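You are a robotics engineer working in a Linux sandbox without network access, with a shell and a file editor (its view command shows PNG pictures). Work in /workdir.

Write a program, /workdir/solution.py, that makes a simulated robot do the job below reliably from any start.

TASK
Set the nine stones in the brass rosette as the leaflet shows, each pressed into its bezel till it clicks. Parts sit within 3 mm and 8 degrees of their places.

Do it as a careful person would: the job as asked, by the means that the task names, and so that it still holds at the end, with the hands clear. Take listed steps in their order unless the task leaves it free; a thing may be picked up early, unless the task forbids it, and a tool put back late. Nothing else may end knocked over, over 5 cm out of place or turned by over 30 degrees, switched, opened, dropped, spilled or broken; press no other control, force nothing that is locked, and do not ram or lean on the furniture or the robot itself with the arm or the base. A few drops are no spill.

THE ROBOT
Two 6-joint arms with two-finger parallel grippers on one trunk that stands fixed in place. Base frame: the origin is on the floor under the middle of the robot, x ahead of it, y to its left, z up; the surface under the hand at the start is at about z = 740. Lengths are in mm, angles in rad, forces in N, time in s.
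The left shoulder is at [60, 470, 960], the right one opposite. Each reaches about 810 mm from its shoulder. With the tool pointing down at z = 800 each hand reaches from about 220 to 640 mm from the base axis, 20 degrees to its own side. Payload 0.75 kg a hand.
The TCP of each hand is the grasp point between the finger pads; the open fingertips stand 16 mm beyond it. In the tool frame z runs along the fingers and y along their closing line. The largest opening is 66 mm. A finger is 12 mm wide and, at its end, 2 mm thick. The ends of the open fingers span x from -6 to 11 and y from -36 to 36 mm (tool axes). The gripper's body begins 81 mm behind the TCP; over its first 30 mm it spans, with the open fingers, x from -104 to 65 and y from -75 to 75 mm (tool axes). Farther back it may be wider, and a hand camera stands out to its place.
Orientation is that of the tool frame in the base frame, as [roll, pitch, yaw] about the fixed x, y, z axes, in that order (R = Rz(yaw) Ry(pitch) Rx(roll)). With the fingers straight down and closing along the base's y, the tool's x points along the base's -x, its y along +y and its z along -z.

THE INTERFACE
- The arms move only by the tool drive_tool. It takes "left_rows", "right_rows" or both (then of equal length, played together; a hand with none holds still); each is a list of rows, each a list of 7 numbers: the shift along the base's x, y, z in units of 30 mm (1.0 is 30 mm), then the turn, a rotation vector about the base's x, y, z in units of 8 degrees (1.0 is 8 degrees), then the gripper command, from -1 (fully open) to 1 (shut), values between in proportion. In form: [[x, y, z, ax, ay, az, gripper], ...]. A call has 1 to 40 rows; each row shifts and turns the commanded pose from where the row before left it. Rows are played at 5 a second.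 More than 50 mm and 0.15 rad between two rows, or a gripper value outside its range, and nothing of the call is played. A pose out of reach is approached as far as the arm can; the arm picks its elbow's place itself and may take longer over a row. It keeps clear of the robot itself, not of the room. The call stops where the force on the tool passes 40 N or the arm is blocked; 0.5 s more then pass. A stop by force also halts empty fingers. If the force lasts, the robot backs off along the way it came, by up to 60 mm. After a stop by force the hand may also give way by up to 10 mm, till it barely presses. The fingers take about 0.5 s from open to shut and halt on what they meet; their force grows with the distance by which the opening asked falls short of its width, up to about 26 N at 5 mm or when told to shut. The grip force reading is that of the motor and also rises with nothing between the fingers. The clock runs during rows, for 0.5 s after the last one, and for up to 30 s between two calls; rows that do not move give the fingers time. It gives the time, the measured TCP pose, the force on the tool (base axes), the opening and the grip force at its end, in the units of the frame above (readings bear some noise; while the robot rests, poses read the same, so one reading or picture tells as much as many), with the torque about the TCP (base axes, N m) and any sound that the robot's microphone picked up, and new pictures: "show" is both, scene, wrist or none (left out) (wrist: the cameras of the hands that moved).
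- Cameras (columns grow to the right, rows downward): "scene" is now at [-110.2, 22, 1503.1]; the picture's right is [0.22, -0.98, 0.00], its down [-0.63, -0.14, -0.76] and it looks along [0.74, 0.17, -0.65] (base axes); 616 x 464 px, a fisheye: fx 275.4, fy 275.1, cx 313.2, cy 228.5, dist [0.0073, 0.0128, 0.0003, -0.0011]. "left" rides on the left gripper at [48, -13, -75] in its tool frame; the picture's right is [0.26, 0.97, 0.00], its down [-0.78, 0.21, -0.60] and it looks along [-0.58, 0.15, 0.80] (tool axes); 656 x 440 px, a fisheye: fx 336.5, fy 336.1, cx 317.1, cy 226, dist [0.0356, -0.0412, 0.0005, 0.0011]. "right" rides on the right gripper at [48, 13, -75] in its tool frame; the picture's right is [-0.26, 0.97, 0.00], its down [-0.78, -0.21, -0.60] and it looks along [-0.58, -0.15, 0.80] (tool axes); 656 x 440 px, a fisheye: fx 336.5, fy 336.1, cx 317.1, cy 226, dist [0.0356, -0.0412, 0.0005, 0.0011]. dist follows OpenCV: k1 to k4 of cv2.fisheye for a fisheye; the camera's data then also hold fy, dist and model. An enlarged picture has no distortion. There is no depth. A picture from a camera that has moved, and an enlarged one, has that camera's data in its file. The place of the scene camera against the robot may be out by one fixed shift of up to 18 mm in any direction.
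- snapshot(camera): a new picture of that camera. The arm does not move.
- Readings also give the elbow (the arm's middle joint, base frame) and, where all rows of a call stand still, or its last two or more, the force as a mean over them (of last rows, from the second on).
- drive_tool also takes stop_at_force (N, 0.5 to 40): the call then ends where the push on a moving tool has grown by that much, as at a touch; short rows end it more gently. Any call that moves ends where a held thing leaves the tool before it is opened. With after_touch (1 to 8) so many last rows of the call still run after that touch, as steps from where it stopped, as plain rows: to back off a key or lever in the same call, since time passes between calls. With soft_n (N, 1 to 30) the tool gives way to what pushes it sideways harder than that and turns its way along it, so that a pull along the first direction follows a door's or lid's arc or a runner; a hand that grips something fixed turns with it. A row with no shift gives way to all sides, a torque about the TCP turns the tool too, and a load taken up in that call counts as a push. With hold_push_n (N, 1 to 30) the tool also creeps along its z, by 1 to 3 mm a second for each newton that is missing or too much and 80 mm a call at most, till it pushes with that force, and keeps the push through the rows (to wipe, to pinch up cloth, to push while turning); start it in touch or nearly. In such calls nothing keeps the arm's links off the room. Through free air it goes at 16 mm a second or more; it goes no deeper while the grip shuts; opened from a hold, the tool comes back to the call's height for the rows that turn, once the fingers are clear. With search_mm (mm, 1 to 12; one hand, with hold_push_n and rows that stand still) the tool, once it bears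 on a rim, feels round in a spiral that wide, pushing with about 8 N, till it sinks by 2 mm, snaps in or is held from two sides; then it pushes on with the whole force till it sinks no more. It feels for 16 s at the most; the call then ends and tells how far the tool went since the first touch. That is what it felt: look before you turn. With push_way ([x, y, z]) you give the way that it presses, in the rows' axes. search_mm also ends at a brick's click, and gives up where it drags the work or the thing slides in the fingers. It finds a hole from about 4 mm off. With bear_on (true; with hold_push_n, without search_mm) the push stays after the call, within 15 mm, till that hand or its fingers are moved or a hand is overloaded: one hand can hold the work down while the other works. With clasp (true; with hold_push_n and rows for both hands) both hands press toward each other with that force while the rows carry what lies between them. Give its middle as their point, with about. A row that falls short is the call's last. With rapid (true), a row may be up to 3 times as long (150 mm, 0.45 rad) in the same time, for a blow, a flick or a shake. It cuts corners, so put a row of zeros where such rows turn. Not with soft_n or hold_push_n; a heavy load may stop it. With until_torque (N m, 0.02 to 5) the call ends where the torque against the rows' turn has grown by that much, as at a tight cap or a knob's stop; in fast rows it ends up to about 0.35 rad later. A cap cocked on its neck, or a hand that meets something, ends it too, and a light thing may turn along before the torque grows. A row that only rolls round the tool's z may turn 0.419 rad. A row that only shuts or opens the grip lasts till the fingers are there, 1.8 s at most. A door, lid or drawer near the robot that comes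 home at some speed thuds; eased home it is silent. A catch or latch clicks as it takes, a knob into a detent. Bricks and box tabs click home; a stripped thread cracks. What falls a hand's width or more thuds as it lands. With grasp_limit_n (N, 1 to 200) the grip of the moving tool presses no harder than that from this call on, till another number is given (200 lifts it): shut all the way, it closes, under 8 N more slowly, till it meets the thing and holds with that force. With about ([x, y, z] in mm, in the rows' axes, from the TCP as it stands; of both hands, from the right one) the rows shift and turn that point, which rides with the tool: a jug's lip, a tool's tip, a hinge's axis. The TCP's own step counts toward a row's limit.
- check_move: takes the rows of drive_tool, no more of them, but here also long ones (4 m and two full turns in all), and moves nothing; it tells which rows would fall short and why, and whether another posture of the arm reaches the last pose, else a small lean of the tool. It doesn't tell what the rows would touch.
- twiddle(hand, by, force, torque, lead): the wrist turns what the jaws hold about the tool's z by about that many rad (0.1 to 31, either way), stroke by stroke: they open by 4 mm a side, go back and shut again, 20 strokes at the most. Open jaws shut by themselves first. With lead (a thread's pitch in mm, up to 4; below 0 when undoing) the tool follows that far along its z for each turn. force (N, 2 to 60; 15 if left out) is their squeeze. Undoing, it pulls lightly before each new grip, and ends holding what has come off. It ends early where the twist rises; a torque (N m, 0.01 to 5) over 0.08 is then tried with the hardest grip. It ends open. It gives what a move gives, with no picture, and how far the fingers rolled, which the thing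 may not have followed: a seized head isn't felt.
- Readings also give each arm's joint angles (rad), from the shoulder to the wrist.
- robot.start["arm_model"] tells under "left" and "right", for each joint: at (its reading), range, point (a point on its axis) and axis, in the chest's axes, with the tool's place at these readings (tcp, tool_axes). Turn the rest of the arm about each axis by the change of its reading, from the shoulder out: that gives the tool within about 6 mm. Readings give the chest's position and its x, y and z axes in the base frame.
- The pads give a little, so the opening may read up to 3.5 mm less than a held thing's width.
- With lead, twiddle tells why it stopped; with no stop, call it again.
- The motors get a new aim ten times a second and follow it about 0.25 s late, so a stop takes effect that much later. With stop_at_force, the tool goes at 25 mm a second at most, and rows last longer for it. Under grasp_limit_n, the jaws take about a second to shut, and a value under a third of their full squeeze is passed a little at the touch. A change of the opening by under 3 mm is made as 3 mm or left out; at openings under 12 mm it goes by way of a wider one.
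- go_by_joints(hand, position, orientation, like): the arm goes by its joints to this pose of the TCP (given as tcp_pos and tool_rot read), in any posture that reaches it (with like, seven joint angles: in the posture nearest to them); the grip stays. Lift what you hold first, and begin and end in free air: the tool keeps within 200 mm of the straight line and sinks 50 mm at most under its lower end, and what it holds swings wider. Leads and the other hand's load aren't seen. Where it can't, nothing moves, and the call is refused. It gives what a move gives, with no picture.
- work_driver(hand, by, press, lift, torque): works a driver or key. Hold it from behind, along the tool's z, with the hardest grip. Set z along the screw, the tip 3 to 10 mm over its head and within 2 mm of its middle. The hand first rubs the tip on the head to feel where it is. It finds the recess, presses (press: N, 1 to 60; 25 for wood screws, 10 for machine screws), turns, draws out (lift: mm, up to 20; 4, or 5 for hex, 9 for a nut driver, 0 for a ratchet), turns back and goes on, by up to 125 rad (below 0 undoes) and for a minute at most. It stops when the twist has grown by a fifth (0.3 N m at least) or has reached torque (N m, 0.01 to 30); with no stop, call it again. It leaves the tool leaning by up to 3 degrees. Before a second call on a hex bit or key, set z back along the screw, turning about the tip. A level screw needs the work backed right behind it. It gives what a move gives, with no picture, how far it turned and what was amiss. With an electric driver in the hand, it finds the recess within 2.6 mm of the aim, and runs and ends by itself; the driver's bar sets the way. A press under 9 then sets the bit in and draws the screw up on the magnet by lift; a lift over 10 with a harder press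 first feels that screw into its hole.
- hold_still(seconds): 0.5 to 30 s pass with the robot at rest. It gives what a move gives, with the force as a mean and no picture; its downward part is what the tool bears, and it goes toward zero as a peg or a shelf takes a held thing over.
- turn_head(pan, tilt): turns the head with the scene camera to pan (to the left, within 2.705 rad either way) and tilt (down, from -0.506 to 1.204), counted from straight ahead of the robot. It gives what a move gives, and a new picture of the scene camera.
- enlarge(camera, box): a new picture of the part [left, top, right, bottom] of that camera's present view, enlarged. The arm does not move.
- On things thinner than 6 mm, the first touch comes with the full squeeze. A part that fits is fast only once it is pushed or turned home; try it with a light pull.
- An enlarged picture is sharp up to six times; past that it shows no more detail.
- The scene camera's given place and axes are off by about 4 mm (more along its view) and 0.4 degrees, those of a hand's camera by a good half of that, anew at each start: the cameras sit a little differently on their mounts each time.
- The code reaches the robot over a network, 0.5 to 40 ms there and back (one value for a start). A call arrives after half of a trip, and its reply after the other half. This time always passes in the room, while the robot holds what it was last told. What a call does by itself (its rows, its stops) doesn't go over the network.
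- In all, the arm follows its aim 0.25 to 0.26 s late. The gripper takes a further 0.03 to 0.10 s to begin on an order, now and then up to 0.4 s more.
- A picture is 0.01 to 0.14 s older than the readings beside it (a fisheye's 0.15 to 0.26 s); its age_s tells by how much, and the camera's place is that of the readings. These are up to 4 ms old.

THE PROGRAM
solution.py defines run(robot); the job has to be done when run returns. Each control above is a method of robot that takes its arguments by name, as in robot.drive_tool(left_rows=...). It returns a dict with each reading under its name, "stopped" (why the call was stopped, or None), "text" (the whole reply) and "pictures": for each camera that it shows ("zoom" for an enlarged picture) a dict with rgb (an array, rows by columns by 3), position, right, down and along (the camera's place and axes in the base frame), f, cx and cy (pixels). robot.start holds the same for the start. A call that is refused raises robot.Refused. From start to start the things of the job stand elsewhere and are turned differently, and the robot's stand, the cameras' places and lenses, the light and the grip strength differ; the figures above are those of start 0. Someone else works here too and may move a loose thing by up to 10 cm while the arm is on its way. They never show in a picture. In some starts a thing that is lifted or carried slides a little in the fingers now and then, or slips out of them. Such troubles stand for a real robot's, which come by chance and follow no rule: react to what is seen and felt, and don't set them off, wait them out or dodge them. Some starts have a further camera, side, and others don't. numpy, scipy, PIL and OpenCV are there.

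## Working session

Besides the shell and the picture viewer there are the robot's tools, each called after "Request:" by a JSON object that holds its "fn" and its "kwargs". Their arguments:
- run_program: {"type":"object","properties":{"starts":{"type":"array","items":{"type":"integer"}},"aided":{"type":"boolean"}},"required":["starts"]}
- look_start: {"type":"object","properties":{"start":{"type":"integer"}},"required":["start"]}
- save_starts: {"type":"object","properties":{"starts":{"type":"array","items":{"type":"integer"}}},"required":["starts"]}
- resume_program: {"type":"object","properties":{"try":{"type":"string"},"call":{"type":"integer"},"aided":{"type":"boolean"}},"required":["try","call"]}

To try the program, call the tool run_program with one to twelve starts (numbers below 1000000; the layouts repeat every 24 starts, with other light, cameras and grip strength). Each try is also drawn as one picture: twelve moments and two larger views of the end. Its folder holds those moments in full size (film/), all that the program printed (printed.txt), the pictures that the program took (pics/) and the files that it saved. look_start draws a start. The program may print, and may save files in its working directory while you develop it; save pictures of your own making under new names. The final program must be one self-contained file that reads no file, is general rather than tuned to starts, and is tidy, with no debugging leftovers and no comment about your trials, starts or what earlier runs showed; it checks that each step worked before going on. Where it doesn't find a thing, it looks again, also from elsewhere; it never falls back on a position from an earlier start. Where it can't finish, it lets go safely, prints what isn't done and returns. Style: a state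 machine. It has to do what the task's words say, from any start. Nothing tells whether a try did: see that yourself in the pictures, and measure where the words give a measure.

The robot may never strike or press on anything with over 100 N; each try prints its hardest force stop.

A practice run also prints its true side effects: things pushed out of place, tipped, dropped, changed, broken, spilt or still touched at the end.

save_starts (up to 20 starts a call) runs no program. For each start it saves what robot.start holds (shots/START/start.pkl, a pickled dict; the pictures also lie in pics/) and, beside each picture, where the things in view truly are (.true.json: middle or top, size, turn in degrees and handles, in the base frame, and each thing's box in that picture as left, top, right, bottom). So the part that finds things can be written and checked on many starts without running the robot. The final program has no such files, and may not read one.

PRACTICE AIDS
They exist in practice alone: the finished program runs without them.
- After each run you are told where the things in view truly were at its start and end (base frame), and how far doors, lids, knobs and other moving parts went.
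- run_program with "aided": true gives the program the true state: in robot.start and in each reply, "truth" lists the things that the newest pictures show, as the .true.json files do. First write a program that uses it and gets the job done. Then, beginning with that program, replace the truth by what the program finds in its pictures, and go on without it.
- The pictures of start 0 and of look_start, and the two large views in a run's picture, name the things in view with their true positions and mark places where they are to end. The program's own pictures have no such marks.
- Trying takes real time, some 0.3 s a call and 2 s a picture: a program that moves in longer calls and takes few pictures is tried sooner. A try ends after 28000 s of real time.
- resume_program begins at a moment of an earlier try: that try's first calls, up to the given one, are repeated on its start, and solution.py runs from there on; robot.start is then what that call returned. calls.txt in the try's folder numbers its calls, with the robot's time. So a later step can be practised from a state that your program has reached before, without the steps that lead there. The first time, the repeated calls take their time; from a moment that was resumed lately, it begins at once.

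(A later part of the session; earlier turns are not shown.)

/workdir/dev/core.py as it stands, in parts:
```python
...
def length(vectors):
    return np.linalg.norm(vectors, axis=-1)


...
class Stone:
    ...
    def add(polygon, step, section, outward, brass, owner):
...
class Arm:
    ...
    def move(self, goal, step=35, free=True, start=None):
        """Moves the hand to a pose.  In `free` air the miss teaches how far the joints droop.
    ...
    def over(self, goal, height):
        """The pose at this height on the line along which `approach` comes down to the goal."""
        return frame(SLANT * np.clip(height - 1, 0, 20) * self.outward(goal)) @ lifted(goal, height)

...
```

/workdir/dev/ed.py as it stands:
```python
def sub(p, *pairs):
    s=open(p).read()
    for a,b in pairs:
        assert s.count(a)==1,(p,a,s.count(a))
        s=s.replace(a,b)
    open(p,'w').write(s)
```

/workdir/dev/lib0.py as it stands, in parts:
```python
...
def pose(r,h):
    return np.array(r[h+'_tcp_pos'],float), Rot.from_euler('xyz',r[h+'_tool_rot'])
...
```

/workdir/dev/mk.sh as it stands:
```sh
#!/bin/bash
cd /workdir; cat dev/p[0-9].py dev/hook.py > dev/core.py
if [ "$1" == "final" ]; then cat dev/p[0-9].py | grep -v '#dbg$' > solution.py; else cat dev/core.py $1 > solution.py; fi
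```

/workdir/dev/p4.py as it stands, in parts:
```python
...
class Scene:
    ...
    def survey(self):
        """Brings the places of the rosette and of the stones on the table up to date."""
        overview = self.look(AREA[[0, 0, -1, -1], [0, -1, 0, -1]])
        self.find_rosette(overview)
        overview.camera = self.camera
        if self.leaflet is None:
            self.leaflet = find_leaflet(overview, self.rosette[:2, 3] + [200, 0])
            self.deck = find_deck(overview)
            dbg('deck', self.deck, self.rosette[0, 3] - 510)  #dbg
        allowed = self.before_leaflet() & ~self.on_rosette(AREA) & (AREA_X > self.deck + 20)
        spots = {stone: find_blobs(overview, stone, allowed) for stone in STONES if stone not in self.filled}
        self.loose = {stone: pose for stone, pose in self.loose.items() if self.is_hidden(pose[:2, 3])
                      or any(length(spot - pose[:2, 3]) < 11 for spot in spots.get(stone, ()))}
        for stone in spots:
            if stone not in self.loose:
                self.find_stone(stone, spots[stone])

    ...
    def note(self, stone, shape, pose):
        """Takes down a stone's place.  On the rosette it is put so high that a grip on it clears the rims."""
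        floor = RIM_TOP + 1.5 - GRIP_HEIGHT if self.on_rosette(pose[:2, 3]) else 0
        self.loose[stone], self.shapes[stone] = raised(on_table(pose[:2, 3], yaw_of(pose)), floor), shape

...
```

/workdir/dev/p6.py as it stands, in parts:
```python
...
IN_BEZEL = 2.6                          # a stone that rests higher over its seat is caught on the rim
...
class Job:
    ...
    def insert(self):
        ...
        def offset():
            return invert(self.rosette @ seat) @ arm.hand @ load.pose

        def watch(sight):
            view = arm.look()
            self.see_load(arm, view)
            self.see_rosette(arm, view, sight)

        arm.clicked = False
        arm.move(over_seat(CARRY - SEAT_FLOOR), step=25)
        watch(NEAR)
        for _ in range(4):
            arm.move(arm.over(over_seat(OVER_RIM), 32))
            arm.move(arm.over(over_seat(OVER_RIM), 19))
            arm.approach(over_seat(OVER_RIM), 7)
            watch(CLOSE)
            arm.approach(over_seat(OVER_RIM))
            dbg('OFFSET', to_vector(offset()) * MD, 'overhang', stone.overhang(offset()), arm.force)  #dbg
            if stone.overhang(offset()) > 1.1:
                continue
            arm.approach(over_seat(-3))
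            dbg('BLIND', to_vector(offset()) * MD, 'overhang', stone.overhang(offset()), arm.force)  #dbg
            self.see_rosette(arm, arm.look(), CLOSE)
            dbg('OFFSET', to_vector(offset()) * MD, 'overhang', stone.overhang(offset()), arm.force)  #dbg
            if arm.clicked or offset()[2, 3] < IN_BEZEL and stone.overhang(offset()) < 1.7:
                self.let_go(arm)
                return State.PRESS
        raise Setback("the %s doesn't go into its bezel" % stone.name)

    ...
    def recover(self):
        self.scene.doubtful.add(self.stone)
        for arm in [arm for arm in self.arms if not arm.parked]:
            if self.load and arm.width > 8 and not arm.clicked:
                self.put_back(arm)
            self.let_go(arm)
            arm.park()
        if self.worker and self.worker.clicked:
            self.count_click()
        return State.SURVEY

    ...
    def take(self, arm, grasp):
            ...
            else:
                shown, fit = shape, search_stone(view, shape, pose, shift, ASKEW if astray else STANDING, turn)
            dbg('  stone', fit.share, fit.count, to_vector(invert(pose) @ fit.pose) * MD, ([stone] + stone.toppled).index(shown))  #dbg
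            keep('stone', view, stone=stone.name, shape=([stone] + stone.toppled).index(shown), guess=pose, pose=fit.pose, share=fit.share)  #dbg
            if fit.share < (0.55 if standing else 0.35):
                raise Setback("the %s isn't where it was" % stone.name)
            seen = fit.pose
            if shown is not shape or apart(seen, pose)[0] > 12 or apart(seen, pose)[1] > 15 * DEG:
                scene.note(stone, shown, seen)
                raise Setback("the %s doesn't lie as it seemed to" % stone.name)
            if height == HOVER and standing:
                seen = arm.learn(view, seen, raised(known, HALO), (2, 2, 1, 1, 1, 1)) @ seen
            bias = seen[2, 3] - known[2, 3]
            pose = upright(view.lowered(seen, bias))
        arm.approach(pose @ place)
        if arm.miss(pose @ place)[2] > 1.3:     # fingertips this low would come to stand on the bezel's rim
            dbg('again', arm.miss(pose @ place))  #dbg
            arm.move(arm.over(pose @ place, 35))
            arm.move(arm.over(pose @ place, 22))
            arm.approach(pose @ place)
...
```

Request:
{"fn": "run_program", "kwargs": {"starts": [96,97,98,99,100,101,102,103,104,105,106,107]}}

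```text
start 96: the program ran to its end; ended at 1054 s after 938 calls; force stops 0; side effects: none; picture: runs/042_start96/film.png
truly, at the start (base frame, mm): turquoise drop stone middle [378.0, -89.0, 748.0], turned -37.0 degrees; carnelian square stone middle [335.0, 108.0, 749.0], turned 18.0 degrees; lapis oval stone middle [510.0, -261.0, 749.0], turned 2.0 degrees; citrine triangle stone middle [434.0, 354.0, 749.0], turned 7.0 degrees; jade oblong stone middle [462.0, 174.0, 749.0], turned -63.0 degrees; rose quartz marquise stone middle [460.0, -131.0, 749.0], turned 110.0 degrees; onyx hexagon stone middle [635.0, 203.0, 749.0], turned 42.0 degrees; amethyst trapeze stone middle [642.0, -170.0, 748.0], turned 26.0 degrees; glass eye cabochon middle [470.0, 259.0, 749.0], turned 70.0 degrees; brass rosette middle [520.0, 40.0, 745.0], turned -90.0 degrees
truly, at the end (base frame, mm): turquoise drop stone middle [579.0, 40.0, 754.0], turned -90.0 degrees; carnelian square stone middle [558.0, -6.0, 754.0], turned 90.0 degrees; lapis oval stone middle [511.0, -26.0, 754.0], turned 91.0 degrees; citrine triangle stone middle [463.0, -6.0, 754.0], turned 30.0 degrees; jade oblong stone middle [445.0, 40.0, 754.0], turned 90.0 degrees; rose quartz marquise stone middle [464.0, 87.0, 754.0], turned -89.0 degrees; onyx hexagon stone middle [511.0, 106.0, 754.0], turned -30.0 degrees; amethyst trapeze stone middle [559.0, 88.0, 754.0], turned -91.0 degrees; glass eye cabochon middle [511.0, 40.0, 754.0], turned 59.0 degrees
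Setback: the carnelian square isn't where it was
Setback: the carnelian square has slid in the fingers
All nine stones have clicked in.
The rosette lies 1 mm from where it lay at first.

start 97: the program ran to its end; ended at 1204 s after 1104 calls; force stops 0; side effects: none; picture: runs/042_start97/film.png
truly, at the start (base frame, mm): turquoise drop stone middle [396.0, 319.0, 748.0], turned 64.0 degrees; carnelian square stone middle [532.0, -102.0, 749.0], turned -113.0 degrees; lapis oval stone middle [351.0, 8.0, 749.0], turned 49.0 degrees; citrine triangle stone middle [362.0, 167.0, 749.0], turned 100.0 degrees; jade oblong stone middle [334.0, -86.0, 749.0], turned 90.0 degrees; rose quartz marquise stone middle [533.0, -166.0, 749.0], turned -145.0 degrees; onyx hexagon stone middle [531.0, 209.0, 749.0], turned -18.0 degrees; amethyst trapeze stone middle [630.0, -190.0, 748.0], turned -9.0 degrees; glass eye cabochon middle [675.0, 152.0, 749.0], turned 0.0 degrees; brass rosette middle [520.0, 40.0, 745.0], turned -90.0 degrees
truly, at the end (base frame, mm): turquoise drop stone middle [578.0, 41.0, 754.0], turned -91.0 degrees; carnelian square stone middle [556.0, -6.0, 754.0], turned -1.0 degrees; lapis oval stone middle [509.0, -25.0, 754.0], turned 91.0 degrees; citrine triangle stone middle [463.0, -7.0, 754.0], turned 149.0 degrees; jade oblong stone middle [444.0, 42.0, 754.0], turned 91.0 degrees; rose quartz marquise stone middle [464.0, 88.0, 754.0], turned -90.0 degrees; onyx hexagon stone middle [510.0, 107.0, 754.0], turned -30.0 degrees; amethyst trapeze stone middle [558.0, 89.0, 754.0], turned -91.0 degrees; glass eye cabochon middle [510.0, 41.0, 754.0], turned -61.0 degrees
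Setback: the glass eye doesn't go into its bezel
Setback: the glass eye doesn't lie as it seemed to
Setback: the glass eye doesn't lie as it seemed to
Setback: the glass eye doesn't lie as it seemed to
Setback: the glass eye doesn't lie as it seemed to
All nine stones have clicked in.
The rosette lies 1 mm from where it lay at first.

start 98: the program ran to its end; ended at 963 s after 887 calls; force stops 0; side effects: none; picture: runs/042_start98/film.png
truly, at the start (base frame, mm): turquoise drop stone middle [589.0, 211.0, 748.0], turned 29.0 degrees; carnelian square stone middle [549.0, -218.0, 749.0], turned 141.0 degrees; lapis oval stone middle [314.0, -258.0, 749.0], turned 38.0 degrees; citrine triangle stone middle [633.0, 153.0, 749.0], turned -21.0 degrees; jade oblong stone middle [541.0, 151.0, 749.0], turned -148.0 degrees; rose quartz marquise stone middle [667.0, -198.0, 749.0], turned 30.0 degrees; onyx hexagon stone middle [439.0, 164.0, 749.0], turned -144.0 degrees; amethyst trapeze stone middle [488.0, -336.0, 748.0], turned -78.0 degrees; glass eye cabochon middle [551.0, 93.0, 749.0], turned 127.0 degrees; brass rosette middle [520.0, -60.0, 745.0], turned -90.0 degrees
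truly, at the end (base frame, mm): turquoise drop stone middle [579.0, -61.0, 754.0], turned -90.0 degrees; carnelian square stone middle [558.0, -108.0, 754.0], turned -180.0 degrees; lapis oval stone middle [511.0, -127.0, 754.0], turned 90.0 degrees; citrine triangle stone middle [466.0, -106.0, 754.0], turned -90.0 degrees; jade oblong stone middle [445.0, -61.0, 754.0], turned -90.0 degrees; rose quartz marquise stone middle [464.0, -14.0, 754.0], turned 91.0 degrees; onyx hexagon stone middle [511.0, 5.0, 754.0], turned -150.0 degrees; amethyst trapeze stone middle [559.0, -13.0, 754.0], turned -90.0 degrees; glass eye cabochon middle [511.0, -61.0, 754.0], turned 96.0 degrees
Setback: the jade oblong isn't where it was
All nine stones have clicked in.
The rosette lies 1 mm from where it lay at first.

start 99: the program ran to its end; ended at 1126 s after 1029 calls; force stops 0; side effects: none; picture: runs/042_start99/film.png
truly, at the start (base frame, mm): turquoise drop stone middle [534.0, 259.0, 748.0], turned -17.0 degrees; carnelian square stone middle [418.0, -112.0, 749.0], turned 8.0 degrees; lapis oval stone middle [416.0, -9.0, 749.0], turned -83.0 degrees; citrine triangle stone middle [541.0, 120.0, 749.0], turned 0.0 degrees; jade oblong stone middle [454.0, 207.0, 749.0], turned 7.0 degrees; rose quartz marquise stone middle [602.0, -194.0, 749.0], turned 33.0 degrees; onyx hexagon stone middle [459.0, 155.0, 749.0], turned 8.0 degrees; amethyst trapeze stone middle [491.0, -188.0, 748.0], turned 157.0 degrees; glass eye cabochon middle [361.0, 61.0, 749.0], turned 176.0 degrees; brass rosette middle [570.0, -10.0, 745.0], turned -90.0 degrees
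truly, at the end (base frame, mm): turquoise drop stone middle [627.0, -12.0, 754.0], turned -91.0 degrees; carnelian square stone middle [606.0, -58.0, 754.0], turned 0.0 degrees; lapis oval stone middle [559.0, -77.0, 754.0], turned 90.0 degrees; citrine triangle stone middle [514.0, -56.0, 754.0], turned -90.0 degrees; jade oblong stone middle [493.0, -11.0, 754.0], turned 91.0 degrees; rose quartz marquise stone middle [513.0, 36.0, 754.0], turned 90.0 degrees; onyx hexagon stone middle [559.0, 55.0, 754.0], turned 90.0 degrees; amethyst trapeze stone middle [607.0, 37.0, 754.0], turned -91.0 degrees; glass eye cabochon middle [559.0, -11.0, 754.0], turned -163.0 degrees
Setback: the amethyst trapeze has slid in the fingers
All nine stones have clicked in.
The rosette lies 1 mm from where it lay at first.

start 100: the program ran to its end; ended at 1282 s after 1205 calls; force stops 0; side effects: none; picture: runs/042_start100/film.png
truly, at the start (base frame, mm): turquoise drop stone middle [326.0, 115.0, 748.0], turned 81.0 degrees; carnelian square stone middle [645.0, -229.0, 749.0], turned 37.0 degrees; lapis oval stone middle [554.0, -242.0, 749.0], turned 164.0 degrees; citrine triangle stone middle [462.0, 329.0, 749.0], turned 70.0 degrees; jade oblong stone middle [561.0, 138.0, 749.0], turned -165.0 degrees; rose quartz marquise stone middle [318.0, -222.0, 749.0], turned -76.0 degrees; onyx hexagon stone middle [505.0, 146.0, 749.0], turned 176.0 degrees; amethyst trapeze stone middle [365.0, -169.0, 748.0], turned -116.0 degrees; glass eye cabochon middle [389.0, 51.0, 749.0], turned -131.0 degrees; brass rosette middle [570.0, -10.0, 745.0], turned -90.0 degrees
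truly, at the end (base frame, mm): turquoise drop stone middle [628.0, -11.0, 754.0], turned -90.0 degrees; carnelian square stone middle [606.0, -58.0, 754.0], turned 180.0 degrees; lapis oval stone middle [560.0, -77.0, 754.0], turned -92.0 degrees; citrine triangle stone middle [511.0, -57.0, 754.0], turned 30.0 degrees; jade oblong stone middle [494.0, -11.0, 754.0], turned -89.0 degrees; rose quartz marquise stone middle [513.0, 36.0, 754.0], turned -90.0 degrees; onyx hexagon stone middle [560.0, 55.0, 754.0], turned 150.0 degrees; amethyst trapeze stone middle [608.0, 37.0, 754.0], turned -90.0 degrees; glass eye cabochon middle [560.0, -11.0, 754.0], turned -150.0 degrees
Setback: the turquoise drop has slid in the fingers
Setback: the carnelian square has slid in the fingers
Setback: the carnelian square has slid in the fingers
Setback: the amethyst trapeze doesn't go into its bezel
All nine stones have clicked in.
The rosette lies 1 mm from where it lay at first.

start 101: the program ran to its end; ended at 978 s after 914 calls; force stops 0; side effects: none; picture: runs/042_start101/film.png
truly, at the start (base frame, mm): turquoise drop stone middle [392.0, 311.0, 748.0], turned 118.0 degrees; carnelian square stone middle [555.0, -127.0, 749.0], turned 23.0 degrees; lapis oval stone middle [570.0, -236.0, 749.0], turned 38.0 degrees; citrine triangle stone middle [352.0, 159.0, 749.0], turned 29.0 degrees; jade oblong stone middle [486.0, 327.0, 749.0], turned 149.0 degrees; rose quartz marquise stone middle [321.0, -125.0, 749.0], turned 164.0 degrees; onyx hexagon stone middle [439.0, 188.0, 749.0], turned -72.0 degrees; amethyst trapeze stone middle [629.0, -109.0, 748.0], turned 6.0 degrees; glass eye cabochon middle [340.0, 64.0, 749.0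], turned -85.0 degrees; brass rosette middle [520.0, 40.0, 745.0], turned -90.0 degrees
truly, at the end (base frame, mm): turquoise drop stone middle [579.0, 40.0, 754.0], turned -90.0 degrees; carnelian square stone middle [558.0, -7.0, 754.0], turned 0.0 degrees; lapis oval stone middle [511.0, -26.0, 754.0], turned 91.0 degrees; citrine triangle stone middle [466.0, -6.0, 754.0], turned -90.0 degrees; jade oblong stone middle [445.0, 40.0, 754.0], turned 90.0 degrees; rose quartz marquise stone middle [464.0, 87.0, 754.0], turned -89.0 degrees; onyx hexagon stone middle [511.0, 106.0, 754.0], turned -90.0 degrees; amethyst trapeze stone middle [559.0, 88.0, 754.0], turned -90.0 degrees; glass eye cabochon middle [511.0, 40.0, 754.0], turned -72.0 degrees
All nine stones have clicked in.
The rosette lies 1 mm from where it lay at first.

start 102: the program ran to its end; ended at 1048 s after 965 calls; force stops 0; side effects: none; picture: runs/042_start102/film.png
truly, at the start (base frame, mm): turquoise drop stone middle [575.0, 224.0, 748.0], turned 142.0 degrees; carnelian square stone middle [231.0, -226.0, 749.0], turned -109.0 degrees; lapis oval stone middle [321.0, -159.0, 749.0], turned -98.0 degrees; citrine triangle stone middle [611.0, 70.0, 749.0], turned 116.0 degrees; jade oblong stone middle [544.0, 108.0, 749.0], turned 114.0 degrees; rose quartz marquise stone middle [596.0, -385.0, 749.0], turned -156.0 degrees; onyx hexagon stone middle [478.0, 94.0, 749.0], turned 43.0 degrees; amethyst trapeze stone middle [389.0, -308.0, 748.0], turned 20.0 degrees; glass eye cabochon middle [368.0, 176.0, 749.0], turned 132.0 degrees; brass rosette middle [520.0, -110.0, 745.0], turned -90.0 degrees
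truly, at the end (base frame, mm): turquoise drop stone middle [579.0, -111.0, 754.0], turned -90.0 degrees; carnelian square stone middle [557.0, -158.0, 754.0], turned -180.0 degrees; lapis oval stone middle [510.0, -177.0, 754.0], turned -90.0 degrees; citrine triangle stone middle [464.0, -159.0, 754.0], turned 150.0 degrees; jade oblong stone middle [445.0, -110.0, 754.0], turned 89.0 degrees; rose quartz marquise stone middle [464.0, -64.0, 754.0], turned -90.0 degrees; onyx hexagon stone middle [511.0, -45.0, 754.0], turned 30.0 degrees; amethyst trapeze stone middle [559.0, -63.0, 754.0], turned -90.0 degrees; glass eye cabochon middle [511.0, -111.0, 754.0], turned 98.0 degrees
Setback: the rose quartz marquise has slid in the fingers
Setback: the carnelian square has slid in the fingers
Setback: the carnelian square has slid in the fingers
All nine stones have clicked in.
The rosette lies 1 mm from where it lay at first.

start 103: the program ran to its end; ended at 975 s after 890 calls; force stops 0; side effects: none; picture: runs/042_start103/film.png
truly, at the start (base frame, mm): turquoise drop stone middle [350.0, 355.0, 748.0], turned -2.0 degrees; carnelian square stone middle [605.0, -103.0, 749.0], turned 1.0 degrees; lapis oval stone middle [491.0, -229.0, 749.0], turned -159.0 degrees; citrine triangle stone middle [469.0, 274.0, 749.0], turned -45.0 degrees; jade oblong stone middle [347.0, 14.0, 749.0], turned 13.0 degrees; rose quartz marquise stone middle [456.0, 169.0, 749.0], turned 68.0 degrees; onyx hexagon stone middle [619.0, 183.0, 749.0], turned 97.0 degrees; amethyst trapeze stone middle [668.0, 76.0, 748.0], turned 78.0 degrees; glass eye cabochon middle [602.0, 238.0, 749.0], turned -89.0 degrees; brass rosette middle [520.0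, 40.0, 745.0], turned -90.0 degrees
truly, at the end (base frame, mm): turquoise drop stone middle [579.0, 41.0, 754.0], turned -90.0 degrees; carnelian square stone middle [557.0, -6.0, 754.0], turned 90.0 degrees; lapis oval stone middle [511.0, -25.0, 754.0], turned -89.0 degrees; citrine triangle stone middle [465.0, -5.0, 754.0], turned -90.0 degrees; jade oblong stone middle [445.0, 41.0, 754.0], turned -90.0 degrees; rose quartz marquise stone middle [464.0, 87.0, 754.0], turned 90.0 degrees; onyx hexagon stone middle [511.0, 107.0, 754.0], turned 30.0 degrees; amethyst trapeze stone middle [559.0, 89.0, 754.0], turned -91.0 degrees; glass eye cabochon middle [511.0, 41.0, 754.0], turned 97.0 degrees
Setback: the rose quartz marquise doesn't lie as it seemed to
All nine stones have clicked in.
The rosette lies 1 mm from where it lay at first.

start 104: the program ran to its end; ended at 946 s after 872 calls; force stops 0; side effects: none; picture: runs/042_start104/film.png
truly, at the start (base frame, mm): turquoise drop stone middle [496.0, -246.0, 748.0], turned -87.0 degrees; carnelian square stone middle [435.0, -248.0, 749.0], turned 142.0 degrees; lapis oval stone middle [330.0, -29.0, 749.0], turned 141.0 degrees; citrine triangle stone middle [486.0, 103.0, 749.0], turned -116.0 degrees; jade oblong stone middle [381.0, 130.0, 749.0], turned -120.0 degrees; rose quartz marquise stone middle [499.0, -344.0, 749.0], turned -143.0 degrees; onyx hexagon stone middle [588.0, 91.0, 749.0], turned 56.0 degrees; amethyst trapeze stone middle [616.0, -427.0, 748.0], turned 97.0 degrees; glass eye cabochon middle [377.0, -180.0, 749.0], turned -91.0 degrees; brass rosette middle [520.0, -110.0, 745.0], turned -90.0 degrees
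truly, at the end (base frame, mm): turquoise drop stone middle [578.0, -108.0, 754.0], turned -89.0 degrees; carnelian square stone middle [557.0, -155.0, 754.0], turned -180.0 degrees; lapis oval stone middle [511.0, -175.0, 754.0], turned 91.0 degrees; citrine triangle stone middle [465.0, -154.0, 754.0], turned -90.0 degrees; jade oblong stone middle [444.0, -109.0, 754.0], turned -89.0 degrees; rose quartz marquise stone middle [463.0, -62.0, 754.0], turned -90.0 degrees; onyx hexagon stone middle [510.0, -43.0, 754.0], turned 30.0 degrees; amethyst trapeze stone middle [558.0, -60.0, 754.0], turned -90.0 degrees; glass eye cabochon middle [510.0, -109.0, 754.0], turned -65.0 degrees
Setback: the amethyst trapeze doesn't lie as it seemed to
All nine stones have clicked in.
The rosette lies 1 mm from where it lay at first.

start 105: the program ran to its end; ended at 1052 s after 1001 calls; force stops 0; side effects: none; picture: runs/042_start105/film.png
truly, at the start (base frame, mm): turquoise drop stone middle [488.0, 131.0, 748.0], turned -154.0 degrees; carnelian square stone middle [589.0, -287.0, 749.0], turned -111.0 degrees; lapis oval stone middle [283.0, -176.0, 749.0], turned -21.0 degrees; citrine triangle stone middle [252.0, 27.0, 749.0], turned 82.0 degrees; jade oblong stone middle [350.0, 36.0, 749.0], turned -54.0 degrees; rose quartz marquise stone middle [367.0, -117.0, 749.0], turned -3.0 degrees; onyx hexagon stone middle [543.0, 263.0, 749.0], turned 87.0 degrees; amethyst trapeze stone middle [348.0, -283.0, 748.0], turned 131.0 degrees; glass eye cabochon middle [675.0, 184.0, 749.0], turned -9.0 degrees; brass rosette middle [520.0, -60.0, 745.0], turned -90.0 degrees
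truly, at the end (base frame, mm): turquoise drop stone middle [578.0, -60.0, 754.0], turned -91.0 degrees; carnelian square stone middle [556.0, -106.0, 754.0], turned -1.0 degrees; lapis oval stone middle [509.0, -125.0, 754.0], turned 90.0 degrees; citrine triangle stone middle [463.0, -107.0, 754.0], turned 149.0 degrees; jade oblong stone middle [444.0, -58.0, 754.0], turned -90.0 degrees; rose quartz marquise stone middle [464.0, -12.0, 754.0], turned -90.0 degrees; onyx hexagon stone middle [511.0, 7.0, 754.0], turned 30.0 degrees; amethyst trapeze stone middle [559.0, -12.0, 754.0], turned -91.0 degrees; glass eye cabochon middle [510.0, -59.0, 754.0], turned -75.0 degrees
Setback: the jade oblong has slid in the fingers
Setback: the jade oblong has slid in the fingers
Setback: the carnelian square doesn't go into its bezel
All nine stones have clicked in.
The rosette lies 1 mm from where it lay at first.

start 106: the program ran to its end; ended at 933 s after 884 calls; force stops 0; side effects: none; picture: runs/042_start106/film.png
truly, at the start (base frame, mm): turquoise drop stone middle [349.0, -40.0, 748.0], turned -120.0 degrees; carnelian square stone middle [611.0, -141.0, 749.0], turned -23.0 degrees; lapis oval stone middle [397.0, -176.0, 749.0], turned 121.0 degrees; citrine triangle stone middle [625.0, 306.0, 749.0], turned -120.0 degrees; jade oblong stone middle [676.0, 166.0, 749.0], turned -133.0 degrees; rose quartz marquise stone middle [330.0, 60.0, 749.0], turned 33.0 degrees; onyx hexagon stone middle [356.0, 128.0, 749.0], turned 98.0 degrees; amethyst trapeze stone middle [502.0, -189.0, 748.0], turned -45.0 degrees; glass eye cabochon middle [456.0, 292.0, 749.0], turned -8.0 degrees; brass rosette middle [520.0, 40.0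, 745.0], turned -90.0 degrees
truly, at the end (base frame, mm): turquoise drop stone middle [579.0, 40.0, 754.0], turned -90.0 degrees; carnelian square stone middle [558.0, -6.0, 754.0], turned 90.0 degrees; lapis oval stone middle [511.0, -26.0, 754.0], turned 90.0 degrees; citrine triangle stone middle [465.0, -8.0, 754.0], turned 150.0 degrees; jade oblong stone middle [445.0, 40.0, 754.0], turned 91.0 degrees; rose quartz marquise stone middle [464.0, 87.0, 754.0], turned 91.0 degrees; onyx hexagon stone middle [511.0, 106.0, 754.0], turned 150.0 degrees; amethyst trapeze stone middle [559.0, 88.0, 754.0], turned -90.0 degrees; glass eye cabochon middle [511.0, 40.0, 754.0], turned -1.0 degrees
Setback: the glass eye isn't where it was
Setback: the onyx hexagon has slid in the fingers
All nine stones have clicked in.
The rosette lies 1 mm from where it lay at first.

start 107: the program ran to its end; ended at 1049 s after 998 calls; force stops 0; side effects: none; picture: runs/042_start107/film.png
truly, at the start (base frame, mm): turquoise drop stone middle [414.0, 275.0, 748.0], turned -147.0 degrees; carnelian square stone middle [367.0, -126.0, 749.0], turned -158.0 degrees; lapis oval stone middle [291.0, 6.0, 749.0], turned -160.0 degrees; citrine triangle stone middle [414.0, 345.0, 749.0], turned 11.0 degrees; jade oblong stone middle [500.0, -105.0, 749.0], turned 159.0 degrees; rose quartz marquise stone middle [573.0, -219.0, 749.0], turned 32.0 degrees; onyx hexagon stone middle [342.0, 82.0, 749.0], turned -62.0 degrees; amethyst trapeze stone middle [477.0, 200.0, 748.0], turned -82.0 degrees; glass eye cabochon middle [586.0, 240.0, 749.0], turned 116.0 degrees; brass rosette middle [520.0, 40.0, 745.0], turned -90.0 degrees
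truly, at the end (base frame, mm): turquoise drop stone middle [578.0, 39.0, 754.0], turned -90.0 degrees; carnelian square stone middle [556.0, -7.0, 754.0], turned -90.0 degrees; lapis oval stone middle [509.0, -27.0, 754.0], turned 90.0 degrees; citrine triangle stone middle [461.0, -7.0, 754.0], turned 31.0 degrees; jade oblong stone middle [444.0, 40.0, 754.0], turned 90.0 degrees; rose quartz marquise stone middle [463.0, 86.0, 754.0], turned 90.0 degrees; onyx hexagon stone middle [510.0, 105.0, 754.0], turned -32.0 degrees; amethyst trapeze stone middle [558.0, 87.0, 754.0], turned -90.0 degrees; glass eye cabochon middle [510.0, 39.0, 754.0], turned 96.0 degrees
Setback: the rosette doesn't follow the hand
All nine stones have clicked in.
The rosette lies 0 mm from where it lay at first.
```

```bash
cd /workdir && rm -rf dev_bak042 && mkdir dev_bak042 && cp dev/p[0-9].py dev_bak042/; a=$(grep -n "PICK glass" runs/042_start97/dbg.txt | head -1 | cut -d: -f1); b=$(grep -n "PRESS glass" runs/042_start97/dbg.txt | tail -1 | cut -d: -f1); sed -n "${a},${b}p" runs/042_start97/dbg.txt | grep -v creep | grep -v TEXT | grep -v learn | cut -c1-130
```

```text
126 == PICK glass eye
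126 take left risk 0.08 width 37.19 q [ 0.33  0.98  0.97 -0.    1.12  0.39]
128   fallen [0.98]
128   stone 0.98 255 [-0.83  2.28  0.92 -0.01  0.01  1.5 ] 0
130   stone 1.00 261 [-0.11 -0.28  0.42 -0.01  0.04  0.08] 0
139 at grip [-0.16 -0.22  0.35] [ 0.2 -0.9  1.1]
140 gripped 35.50 of 37.19 [ 2.52 -0.94  5.18]
141   first 0.96 [-0.04  0.2  -0.9  -0.02  0.   -1.24]
143   held 0.99 [ 0.02  0.   -0.01 -0.01  0.01  0.95] 35.50
143 == INSERT glass eye
145   held 0.94 [ 0.01  0.03  0.02 -0.   -0.01  0.26] 35.50
145   rosette 0.73 388 [-0.94  0.72 -1.04  0.19  0.16  0.19]
154   held 0.95 [-0.05 -0.03  0.02 -0.   -0.01 -0.39] 35.50
154   rosette 0.76 364 [-0.21 -0.17 -0.51 -0.05  0.01 -0.03]
158 OFFSET [ 0.56  0.6   6.31 -0.04 -1.01 -0.31] overhang 0.82 [ 0.3 -0.6  1.2]
162 BLIND [ 0.27 -0.35  2.71 -0.02 -1.01 -0.19] overhang 0.45 [-0.3  1.9  6.1]
164   rosette 0.77 296 [ 0.35 -0.41  0.03 -0.02 -0.03  0.09]
164 OFFSET [-0.26 -0.32  2.68 -0.03 -0.98 -0.29] overhang 0.42 [-0.3   1.56  6.32]
172   held 0.93 [-0.01 -0.    0.02  0.   -0.    0.48] 35.50
172   rosette 0.77 361 [-0.33  0.18 -0.09 -0.01  0.02 -0.11]
177 OFFSET [ 0.11  0.1   5.54 -0.45 -0.49  0.5 ] overhang 0.16 [ 0.6 -1.2  1.7]
181 BLIND [-0.08 -0.31  2.77 -0.46 -0.37  0.39] overhang 0.32 [0.2 1.5 6.4]
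183   rosette 0.76 294 [ 0.04 -0.1   0.06  0.    0.01  0.09]
183 OFFSET [-0.18 -0.26  2.71 -0.45 -0.38  0.42] overhang 0.33 [-0.39  1.36  6.56]
193   held 0.96 [ 0.06  0.01  0.03 -0.   -0.01  0.53] 35.50
193   rosette 0.76 361 [-0.1   0.28  0.15  0.01  0.01 -0.05]
197 OFFSET [-1.06  0.21  5.12  0.2  -0.61  0.53] overhang 1.09 [ 0.8 -0.4  1.6]
201 BLIND [-0.22  0.15  2.57  0.21 -0.78  0.59] overhang 0.27 [-0.7  0.9  5.9]
203   rosette 0.74 289 [ 0.07  0.07 -0.18  0.   -0.04 -0.04]
203 OFFSET [-0.21  0.06  2.76  0.18 -0.76  0.63] overhang 0.23 [-0.98  0.55  5.85]
211   held 0.95 [-0.02 -0.02  0.03  0.   -0.01  0.4 ] 35.50
211   rosette 0.77 371 [-0.23  0.02  0.19 -0.    0.02  0.01]
215 OFFSET [ 0.39 -0.17  5.72  0.14 -0.32  0.44] overhang 0.43 [ 0.9 -0.6  0.3]
220 BLIND [-0.18 -0.16  2.52  0.14 -0.32  0.44] overhang 0.25 [-0.4  1.8  7.7]
222   rosette 0.75 287 [-0.01 -0.09 -0.21 -0.01 -0.02  0.05]
222 OFFSET [-0.23 -0.09  2.74  0.13 -0.3   0.39] overhang 0.26 [-1.54  1.55  7.25]
222 SETBACK the glass eye doesn't go into its bezel
222 == RECOVER glass eye
234 down [-1.39  1.46 -0.12] [ 0.7 -0.5  8.7]
238 == SURVEY glass eye
240 scene rosette 0.86 [419.81 135.28 739.93  -0.     0.    -0.05]
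241   fallen [0.89 0.99]
241 scene glass eye 0.99 [ 587.4   276.98  739.85    1.96    0.35 -157.7 ]
241 == DECIDE glass eye
241 == TIP glass eye
241 tip left 12.00 [493.44 298.23 746.  ] [ 0.08  1.04  1.17  0.68  1.51 -2.41]
241 take left risk 0.07 width 37.12 q [ 0.41  0.82  1.31 -0.2   0.8  -2.19]
243   fallen [1.   0.39]
243   stone 1.00 258 [-15.98  -1.43   1.44   0.01  -0.01   0.26] 0
243 SETBACK the glass eye doesn't lie as it seemed to
243 == RECOVER glass eye
246 == SURVEY glass eye
248   fallen [0.89 0.97]
248 scene glass eye 0.97 [ 587.41  276.94  739.85    1.98    0.07 -158.06]
248 == DECIDE glass eye
248 == TIP glass eye
248 tip left 12.00 [493.44 298.23 746.  ] [ 0.08  1.04  1.17  0.68  1.51 -2.41]
248 take left risk 0.07 width 37.12 q [ 0.41  0.82  1.31 -0.2   0.8  -2.19]
250   fallen [1.   0.43]
250   stone 1.00 259 [-15.93  -1.72   1.22   0.01  -0.01  -0.7 ] 0
250 SETBACK the glass eye doesn't lie as it seemed to
250 == RECOVER glass eye
253 == SURVEY glass eye
255   fallen [0.89 0.98]
255 scene glass eye 0.98 [ 587.38  277.06  739.85    1.87    0.63 -157.97]
255 == DECIDE glass eye
255 == TIP glass eye
255 tip left 12.00 [493.44 298.23 746.  ] [ 0.08  1.04  1.17  0.68  1.51 -2.41]
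255 take left risk 0.07 width 37.12 q [ 0.41  0.82  1.31 -0.2   0.8  -2.19]
257   fallen [1.   0.44]
257   stone 1.00 258 [-15.71  -1.59   1.41   0.01  -0.01   0.44] 0
257 SETBACK the glass eye doesn't lie as it seemed to
257 == RECOVER glass eye
260 == SURVEY glass eye
262   fallen [0.89 0.98]
262 scene glass eye 0.98 [ 587.39  277.02  739.85    1.82    0.72 -157.24]
262 == DECIDE glass eye
262 == TIP glass eye
262 tip left 12.00 [493.44 298.23 746.  ] [ 0.08  1.04  1.17  0.68  1.51 -2.41]
262 take left risk 0.07 width 37.12 q [ 0.41  0.82  1.31 -0.2   0.81 -2.18]
264   fallen [1.   0.39]
264   stone 1.00 258 [-16.07  -1.25   1.19   0.01  -0.01   1.2 ] 0
264 SETBACK the glass eye doesn't lie as it seemed to
264 == RECOVER glass eye
267 == SURVEY glass eye
269   fallen [0.89 0.97]
269 scene glass eye 0.89 [601.54 282.62 740.01   0.13  -0.15  -7.65]
269 == DECIDE glass eye
269 == PICK glass eye
269 take left risk 0.08 width 37.20 q [ 0.33  0.98  0.98 -0.    1.12  0.76]
271   fallen [0.96 0.38]
271   stone 0.96 250 [-0.37  1.26  1.26 -0.    0.01  0.57] 0
273   stone 0.96 249 [-0.19 -0.45  0.67  0.    0.01 -0.7 ] 0
282 at grip [-0.11 -0.53  0.97] [ 0.8 -0.5  1.6]
283 gripped 35.80 of 37.20 [-1.62  0.81  4.43]
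284   first 0.99 [-0.13  0.8  -0.13  0.01  0.01  0.29]
286   held 0.98 [-0.01 -0.02 -0.04 -0.    0.02  3.47] 35.80
286 == INSERT glass eye
288   held 0.96 [-0.01  0.01 -0.02 -0.   -0.    3.67] 35.80
288   rosette 0.75 388 [-0.34 -0.04 -0.74  0.18  0.15  0.06]
296   held 0.97 [-0.03 -0.04 -0.02 -0.01  0.01  0.83] 35.80
296   rosette 0.78 344 [-0.   -0.16 -0.47 -0.04 -0.01 -0.03]
300 OFFSET [-0.81 -0.5   6.48  0.11 -0.2   0.7 ] overhang 0.97 [ 0.8 -0.1  1.2]
305 BLIND [-0.17 -0.22  2.24  0.19 -0.35  0.7 ] overhang 0.29 [ 0.  -0.2  5.5]
307   rosette 0.75 276 [-0.23  0.11 -0.13 -0.03 -0.01 -0.04]
307 OFFSET [ 0.   -0.03  2.36  0.18 -0.32  0.74] overhang 0.04 [-0.77  0.46  5.43]
309 == PRESS glass eye
```

```bash
cd /workdir && for s in 100 105; do echo "--- $s"; n=$(grep -n "doesn't go into" runs/042_start$s/dbg.txt | cut -d: -f1); head -n $n runs/042_start$s/dbg.txt | grep -v creep | grep -v TEXT | grep -v -E "learn|held|rosette|BLIND" | tail -18 | cut -c1-130; done;  n=$(grep -n "doesn't follow" runs/042_start107/dbg.txt | cut -d: -f1); head -n $((n+8)) runs/042_start107/dbg.txt | grep -v creep | grep -v TEXT | tail -36 | cut -c1-150; grep -h -A12 again runs/042*/dbg.txt | grep -E "again|at grip" | cut -c1-50
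```

```text
--- 100
807 == DECIDE carnelian square
807 == PICK amethyst trapeze
807 take right risk 0.06 width 27.70 q [ 0.53  0.42  2.13 -0.01  0.58  0.06]
809   fallen [0.83]
809   stone 0.83 265 [ 0.29  0.75  0.87 -0.04 -0.04  0.33] 0
811   stone 0.85 244 [-0.29 -0.14  1.18 -0.07 -0.01 -0.01] 0
820 at grip [0.31 0.49 0.38] [1.1 0.2 1.4]
821 gripped 26.20 of 27.70 [-0.08 -0.1   2.49]
822   first 0.62 [ 1.52 -0.22 -3.6  -0.02  0.    0.16]
824 == INSERT amethyst trapeze
837 OFFSET [ 0.03  0.01  5.69 -0.1   0.06  1.75] overhang 0.42 [1.  1.  1.3]
842 OFFSET [ 0.11 -0.05  4.24 -0.1   0.08  1.49] overhang 0.45 [-1.91 -1.92  7.38]
856 OFFSET [-0.09  0.43  5.62 -0.11 -0.65  0.18] overhang 0.48 [2.  1.5 1.1]
862 OFFSET [ 0.62  0.48  4.05 -0.07 -0.86 -0.13] overhang 0.80 [-1.62 -2.18  6.47]
878 OFFSET [-1.54  0.11  4.03  0.02 -1.   -0.16] overhang 1.56 [2.7 0.9 0.3]
893 OFFSET [ 0.3   0.82  5.61 -0.36 -0.89 -0.21] overhang 0.79 [2.3 0.7 1.6]
898 OFFSET [ 0.04  0.76  3.21 -0.35 -0.87 -0.29] overhang 0.74 [-0.1   0.07  7.16]
898 SETBACK the amethyst trapeze doesn't go into its bezel
--- 105
610 == PICK carnelian square
610 take right risk 0.04 width 22.00 q [ 0.36  1.    0.96 -0.06  1.16 -0.07]
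612   fallen [0.8]
612   stone 0.80 253 [-1.01  0.75  2.96 -0.04 -0.02 -0.75] 0
614   stone 0.80 259 [-0.91  0.    2.65 -0.09 -0.03 -0.07] 0
622 at grip [0.25 0.09 0.27] [-0.1  0.4  2. ]
623 gripped 20.80 of 22.00 [2.77 0.94 6.85]
624   first 0.74 [ 0.76 -0.64  0.02 -0.04 -0.02  0.07]
626 == INSERT carnelian square
641 OFFSET [-0.5   0.49  5.38 -0.68 -0.78 -0.17] overhang 0.70 [-0.8 -0.1  2.5]
647 OFFSET [ 0.46  0.05  2.87 -0.8  -0.94 -0.09] overhang 0.48 [-2.04 -1.23  6.58]
659 OFFSET [ 0.13  0.04  5.86 -0.09  0.16 -0.27] overhang 0.17 [-0.2 -0.2  1. ]
665 OFFSET [ 0.34 -0.1   2.63 -0.16  0.07 -0.27] overhang 0.38 [-0.7  -0.7   6.83]
679 OFFSET [-1.05 -0.19  5.34 -0.57 -0.73  0.28] overhang 1.09 [0.6 0.  1.5]
685 OFFSET [ 0.4  -0.12  2.86 -0.64 -1.    0.43] overhang 0.47 [-1.66 -1.13  7.16]
698 OFFSET [-0.49 -0.43  5.07 -0.51 -0.84  0.02] overhang 0.65 [1.  0.9 2.3]
703 OFFSET [ 0.43 -0.03  2.86 -0.59 -1.05  0.1 ] overhang 0.45 [-1.5  -1.2   7.25]
703 SETBACK the carnelian square doesn't go into its bezel
921 slid [9.14 9.02 0.11] [-5.86  2.17  2.82] 43.30 ease 0.00 crept 0.00 z 746.70
922 follow 0.90 247 [-0.   -0.09  0.01  0.   -0.   -0.04] [497.79  22.04] -0.98
923 slid [13.3  12.88  1.94] [ 2.28 -6.18 -4.29] 43.30 ease 1.69 crept 0.09 z 746.57
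924 follow 0.90 246 [ 0.14 -0.05  0.    0.   -0.   -0.24] [502.91  27.22] -1.22
925 slid [17.62 17.19  1.93] [-4.92 -1.35  0.44] 43.30 ease 0.00 crept 0.20 z 746.57
926 follow 0.89 246 [-0.04  0.12  0.    0.   -0.    0.04] [503.09  27.46] -1.17
927 slid [13.34 11.95  2.42] [-8.45  2.58 -0.54] 43.30 ease 0.26 crept 0.10 z 746.35
928 follow 0.90 244 [-2.01 -1.82  0.01  0.   -0.    0.6 ] [509.7   35.14] -0.58
931 == SURVEY citrine triangle
935 scene rosette 0.98 [511.51  36.86 740.01   0.    -0.    -0.36]
935 == DECIDE citrine triangle
935 == SLIDE citrine triangle
935 slide left lean 14.00 [511.51  36.86] [507.95  32.14]
937   rosette 0.91 169 [-0.11 -0.1  -0.3   0.01  0.01 -0.06]
937 learn left before [-0.11 -0.1  -0.3   0.01  0.01 -0.06] after [ 0.01 -0.19 -0.2   0.01  0.01 -0.06]
949 at grip [ 0.63  0.32 -0.51] [ 1.9 -2.5  5.2]
950 gripped 43.30 [-0.2  -0.65  2.67]
951 slid [-3.51 -4.05  0.92] [-8.66  9.09 15.99] 43.30 ease 0.71 crept 0.00 z 746.61
952 follow 0.91 242 [-0.11  0.18 -0.    0.   -0.    0.04] [511.71  36.85] -0.32
953 slid [-6.05 -8.83  4.94] [-0.61  2.51 -0.35] 43.30 ease 4.00 crept 0.21 z 746.59
954 follow 0.90 244 [-0.17 -0.13  0.01  0.   -0.    0.4 ] [510.69  37.27] 0.07
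955 slid [ -9.42 -12.19   4.65] [-8.5  11.19 12.76] 43.30 ease 0.00 crept 0.28 z 746.89
956 follow 0.90 241 [-0.18 -0.41  0.02  0.   -0.    0.44] [511.41  35.6 ] 0.52
957 slid [-12.4  -15.53   8.57] [ 5.26 -0.75  0.63] 43.30 ease 4.00 crept 0.57 z 746.97
958 follow 0.90 245 [ 0.02 -0.13  0.04  0.   -0.    0.01] [511.3  35.7] 0.53
959 slid [-15.32 -18.73   8.94] [ 5.28 -0.11  0.1 ] 43.30 ease 0.38 crept 0.65 z 746.97
960 follow 0.90 247 [ 0.05 -0.03  0.04  0.   -0.    0.01] [511.24  35.66] 0.54
961 slid [-18.44 -21.8    8.98] [ 2.41  3.72 10.9 ] 43.30 ease 0.06 crept 0.65 z 747.00
962 SETBACK the rosette doesn't follow the hand
962 == RECOVER citrine triangle
966 == SURVEY citrine triangle
967 == DECIDE citrine triangle
967 == SLIDE citrine triangle
967 slide left lean 14.00 [511.24  35.66] [507.95  32.14]
969   rosette 0.91 168 [ 0.54 -0.28 -0.17  0.08 -0.03 -0.02]
969 learn left before [ 0.54 -0.28 -0.17  0.08 -0.03 -0.02] after [ 0.48 -0.26 -0.18  0.07 -0.02 -0.02]
52 again [0.43 0.63 1.36]
63 at grip [0.71 0.27 0.16] [0.7 0.4 0.7]
520 again [1.41 0.41 2.32]
531 at grip [ 0.23 -0.46 -0.11] [1.9 0.6 1.4]
654 again [0.54 0.51 1.33]
665 at grip [ 0.77 -0.26  0.69] [4.7 1.1 0.6]
269 again [ 1.14 -0.82  1.44]
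279 at grip [0.79 0.12 0.  ] [0.6 0.  1.2]
544 again [0.81 0.52 1.53]
555 at grip [-0.36  0.37  0.79] [ 1.2 -0.9  2.1]
343 again [1.17 0.2  1.45]
355 at grip [ 0.13  0.46 -0.36] [ 0.5 -0.6  1.9]
342 again [ 0.16 -0.3   1.5 ]
665 again [1.66 0.04 2.22]
676 at grip [0.05 0.28 0.1 ] [ 1.4 -0.1  1.6]
84 again [ 1.28 -0.91  1.39]
96 at grip [ 0.33 -0.1   0.85] [-1.   0.5  2.3]
402 again [ 0.65 -0.8   1.33]
413 at grip [ 0.03 -0.11  0.29] [0.6 0.2 1.7]
193 again [0.46 0.89 1.37]
204 at grip [ 0.77 -0.08  0.03] [0.3 0.6 1.6]
614 again [ 0.23 -1.06  1.34]
625 at grip [ 0.23 -0.82  0.33] [ 0.7 -3.3  0. ]
307 again [0.87 0.86 1.88]
318 at grip [-0.21  0.9   0.45] [-0.5 -1.   2.5]
533 again [ 1.12 -0.55  3.06]
545 at grip [0.78 0.92 0.64] [-1.1 -1.   2. ]
450 again [ 0.96 -0.51  2.41]
462 at grip [ 0.41 -0.28 -0.64] [ 3.9 -6.1 -1.8]
526 again [1.04 0.38 2.67]
537 at grip [1.85 1.17 4.24] [ 5.2  1.5 -1.1]
```

```bash
cd /workdir && python3 - <<'E'
import sys; sys.path.insert(0,'dev')
from ed import sub
sub('dev/p4.py',("""any(length(spot - pose[:2, 3]) < 11 for spot""","""any(length(spot - pose[:2, 3]) < stone.radius for spot"""))
sub('dev/p6.py',("""                scene.note(stone, shown, seen)
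                raise""","""                scene.note(stone, shown, seen)
                if shown is stone:
                    scene.doubtful.discard(stone)
                raise"""),
("""        self.scene.doubtful.add(self.stone)
        for arm in [""","""        if self.stone not in self.scene.loose:
            self.scene.doubtful.add(self.stone)
        for arm in ["""),
("""        for _ in range(4):
            arm.move(arm.over(over_seat""","""        for leeway in (0.0, 0.2, 0.35, 0.45):
            arm.move(arm.over(over_seat"""),
("offset()[2, 3] < IN_BEZEL and","offset()[2, 3] < IN_BEZEL + leeway and"))
E
dev/mk.sh; grep -n "doubtful\|upended" dev/p[0-9].py | cut -c1-160; grep -B12 "doesn't lie as" runs/042_start103/dbg.txt runs/042_start104/dbg.txt -h | grep -v -E "TEXT|creep|learn" | cut -c1-120
```

```text
dev/p4.py:30:        self.doubtful = set()   # those that may have toppled
dev/p4.py:31:        self.upended = set()    # those thought to lie on their tops, which no picture tells from standing
dev/p4.py:132:        shapes = [top if stone in self.upended else stone, *(sides if stone in self.doubtful else ())]
dev/p6.py:124:        scene.doubtful.add(self.stone)
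dev/p6.py:190:        scene.upended.discard(stone)
dev/p6.py:255:            self.scene.upended.add(stone)
dev/p6.py:264:            self.scene.doubtful.add(self.stone)
dev/p6.py:370:                    scene.doubtful.discard(stone)
487 touch [-1.16  0.11 -0.92]
488 press 12 [-0.65 -0.03  0.17] [-0.23  0.92 13.73] True
489 press 17 [-0.67  0.09  0.16] [-0.73  1.58 17.33] True
490 == SURVEY lapis oval
493 == DECIDE lapis oval
493 == PICK rose quartz marquise
493 take left risk 0.04 width 18.00 q [ 0.47  0.88  1.2  -0.02  1.08  2.46]
495   fallen [0.97]
495   stone 0.97 180 [ -4.49  -8.6    1.85   0.03  -0.   -17.37] 0
495 SETBACK the rose quartz marquise doesn't lie as it seemed to
--
634   fallen [0.7  0.56 0.59 0.63 0.69]
634 stray amethyst trapeze 0.70 91 [ 618.93 -426.7   740.27    0.01   -0.01  122.22]
643   fallen [0. 0. 0. 0. 0.]
643 stray amethyst trapeze 0.00 0 [449.84 -86.85 747.     0.     0.     0.  ]
645   fallen [0.63 0.72 0.65 0.76 0.72]
645 stray amethyst trapeze 0.76 97 [ 609.92 -423.67  739.35   -0.     -0.01  -95.86]
646 == DECIDE amethyst trapeze
646 == TIP amethyst trapeze
646 tip right 12.00 [ 508.82 -387.95  746.  ] [-0.12  1.04  1.16  0.69  1.55 -2.4 ]
646 take right risk 0.05 width 25.64 q [0.   0.92 1.15 0.25 1.03 1.61]
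648   fallen [0.84 0.51 0.61 0.39 0.54]
648   stone 0.84 250 [  2.51   7.07   0.65  -0.01  -0.04 -31.98] 0
648 SETBACK the amethyst trapeze doesn't lie as it seemed to
```

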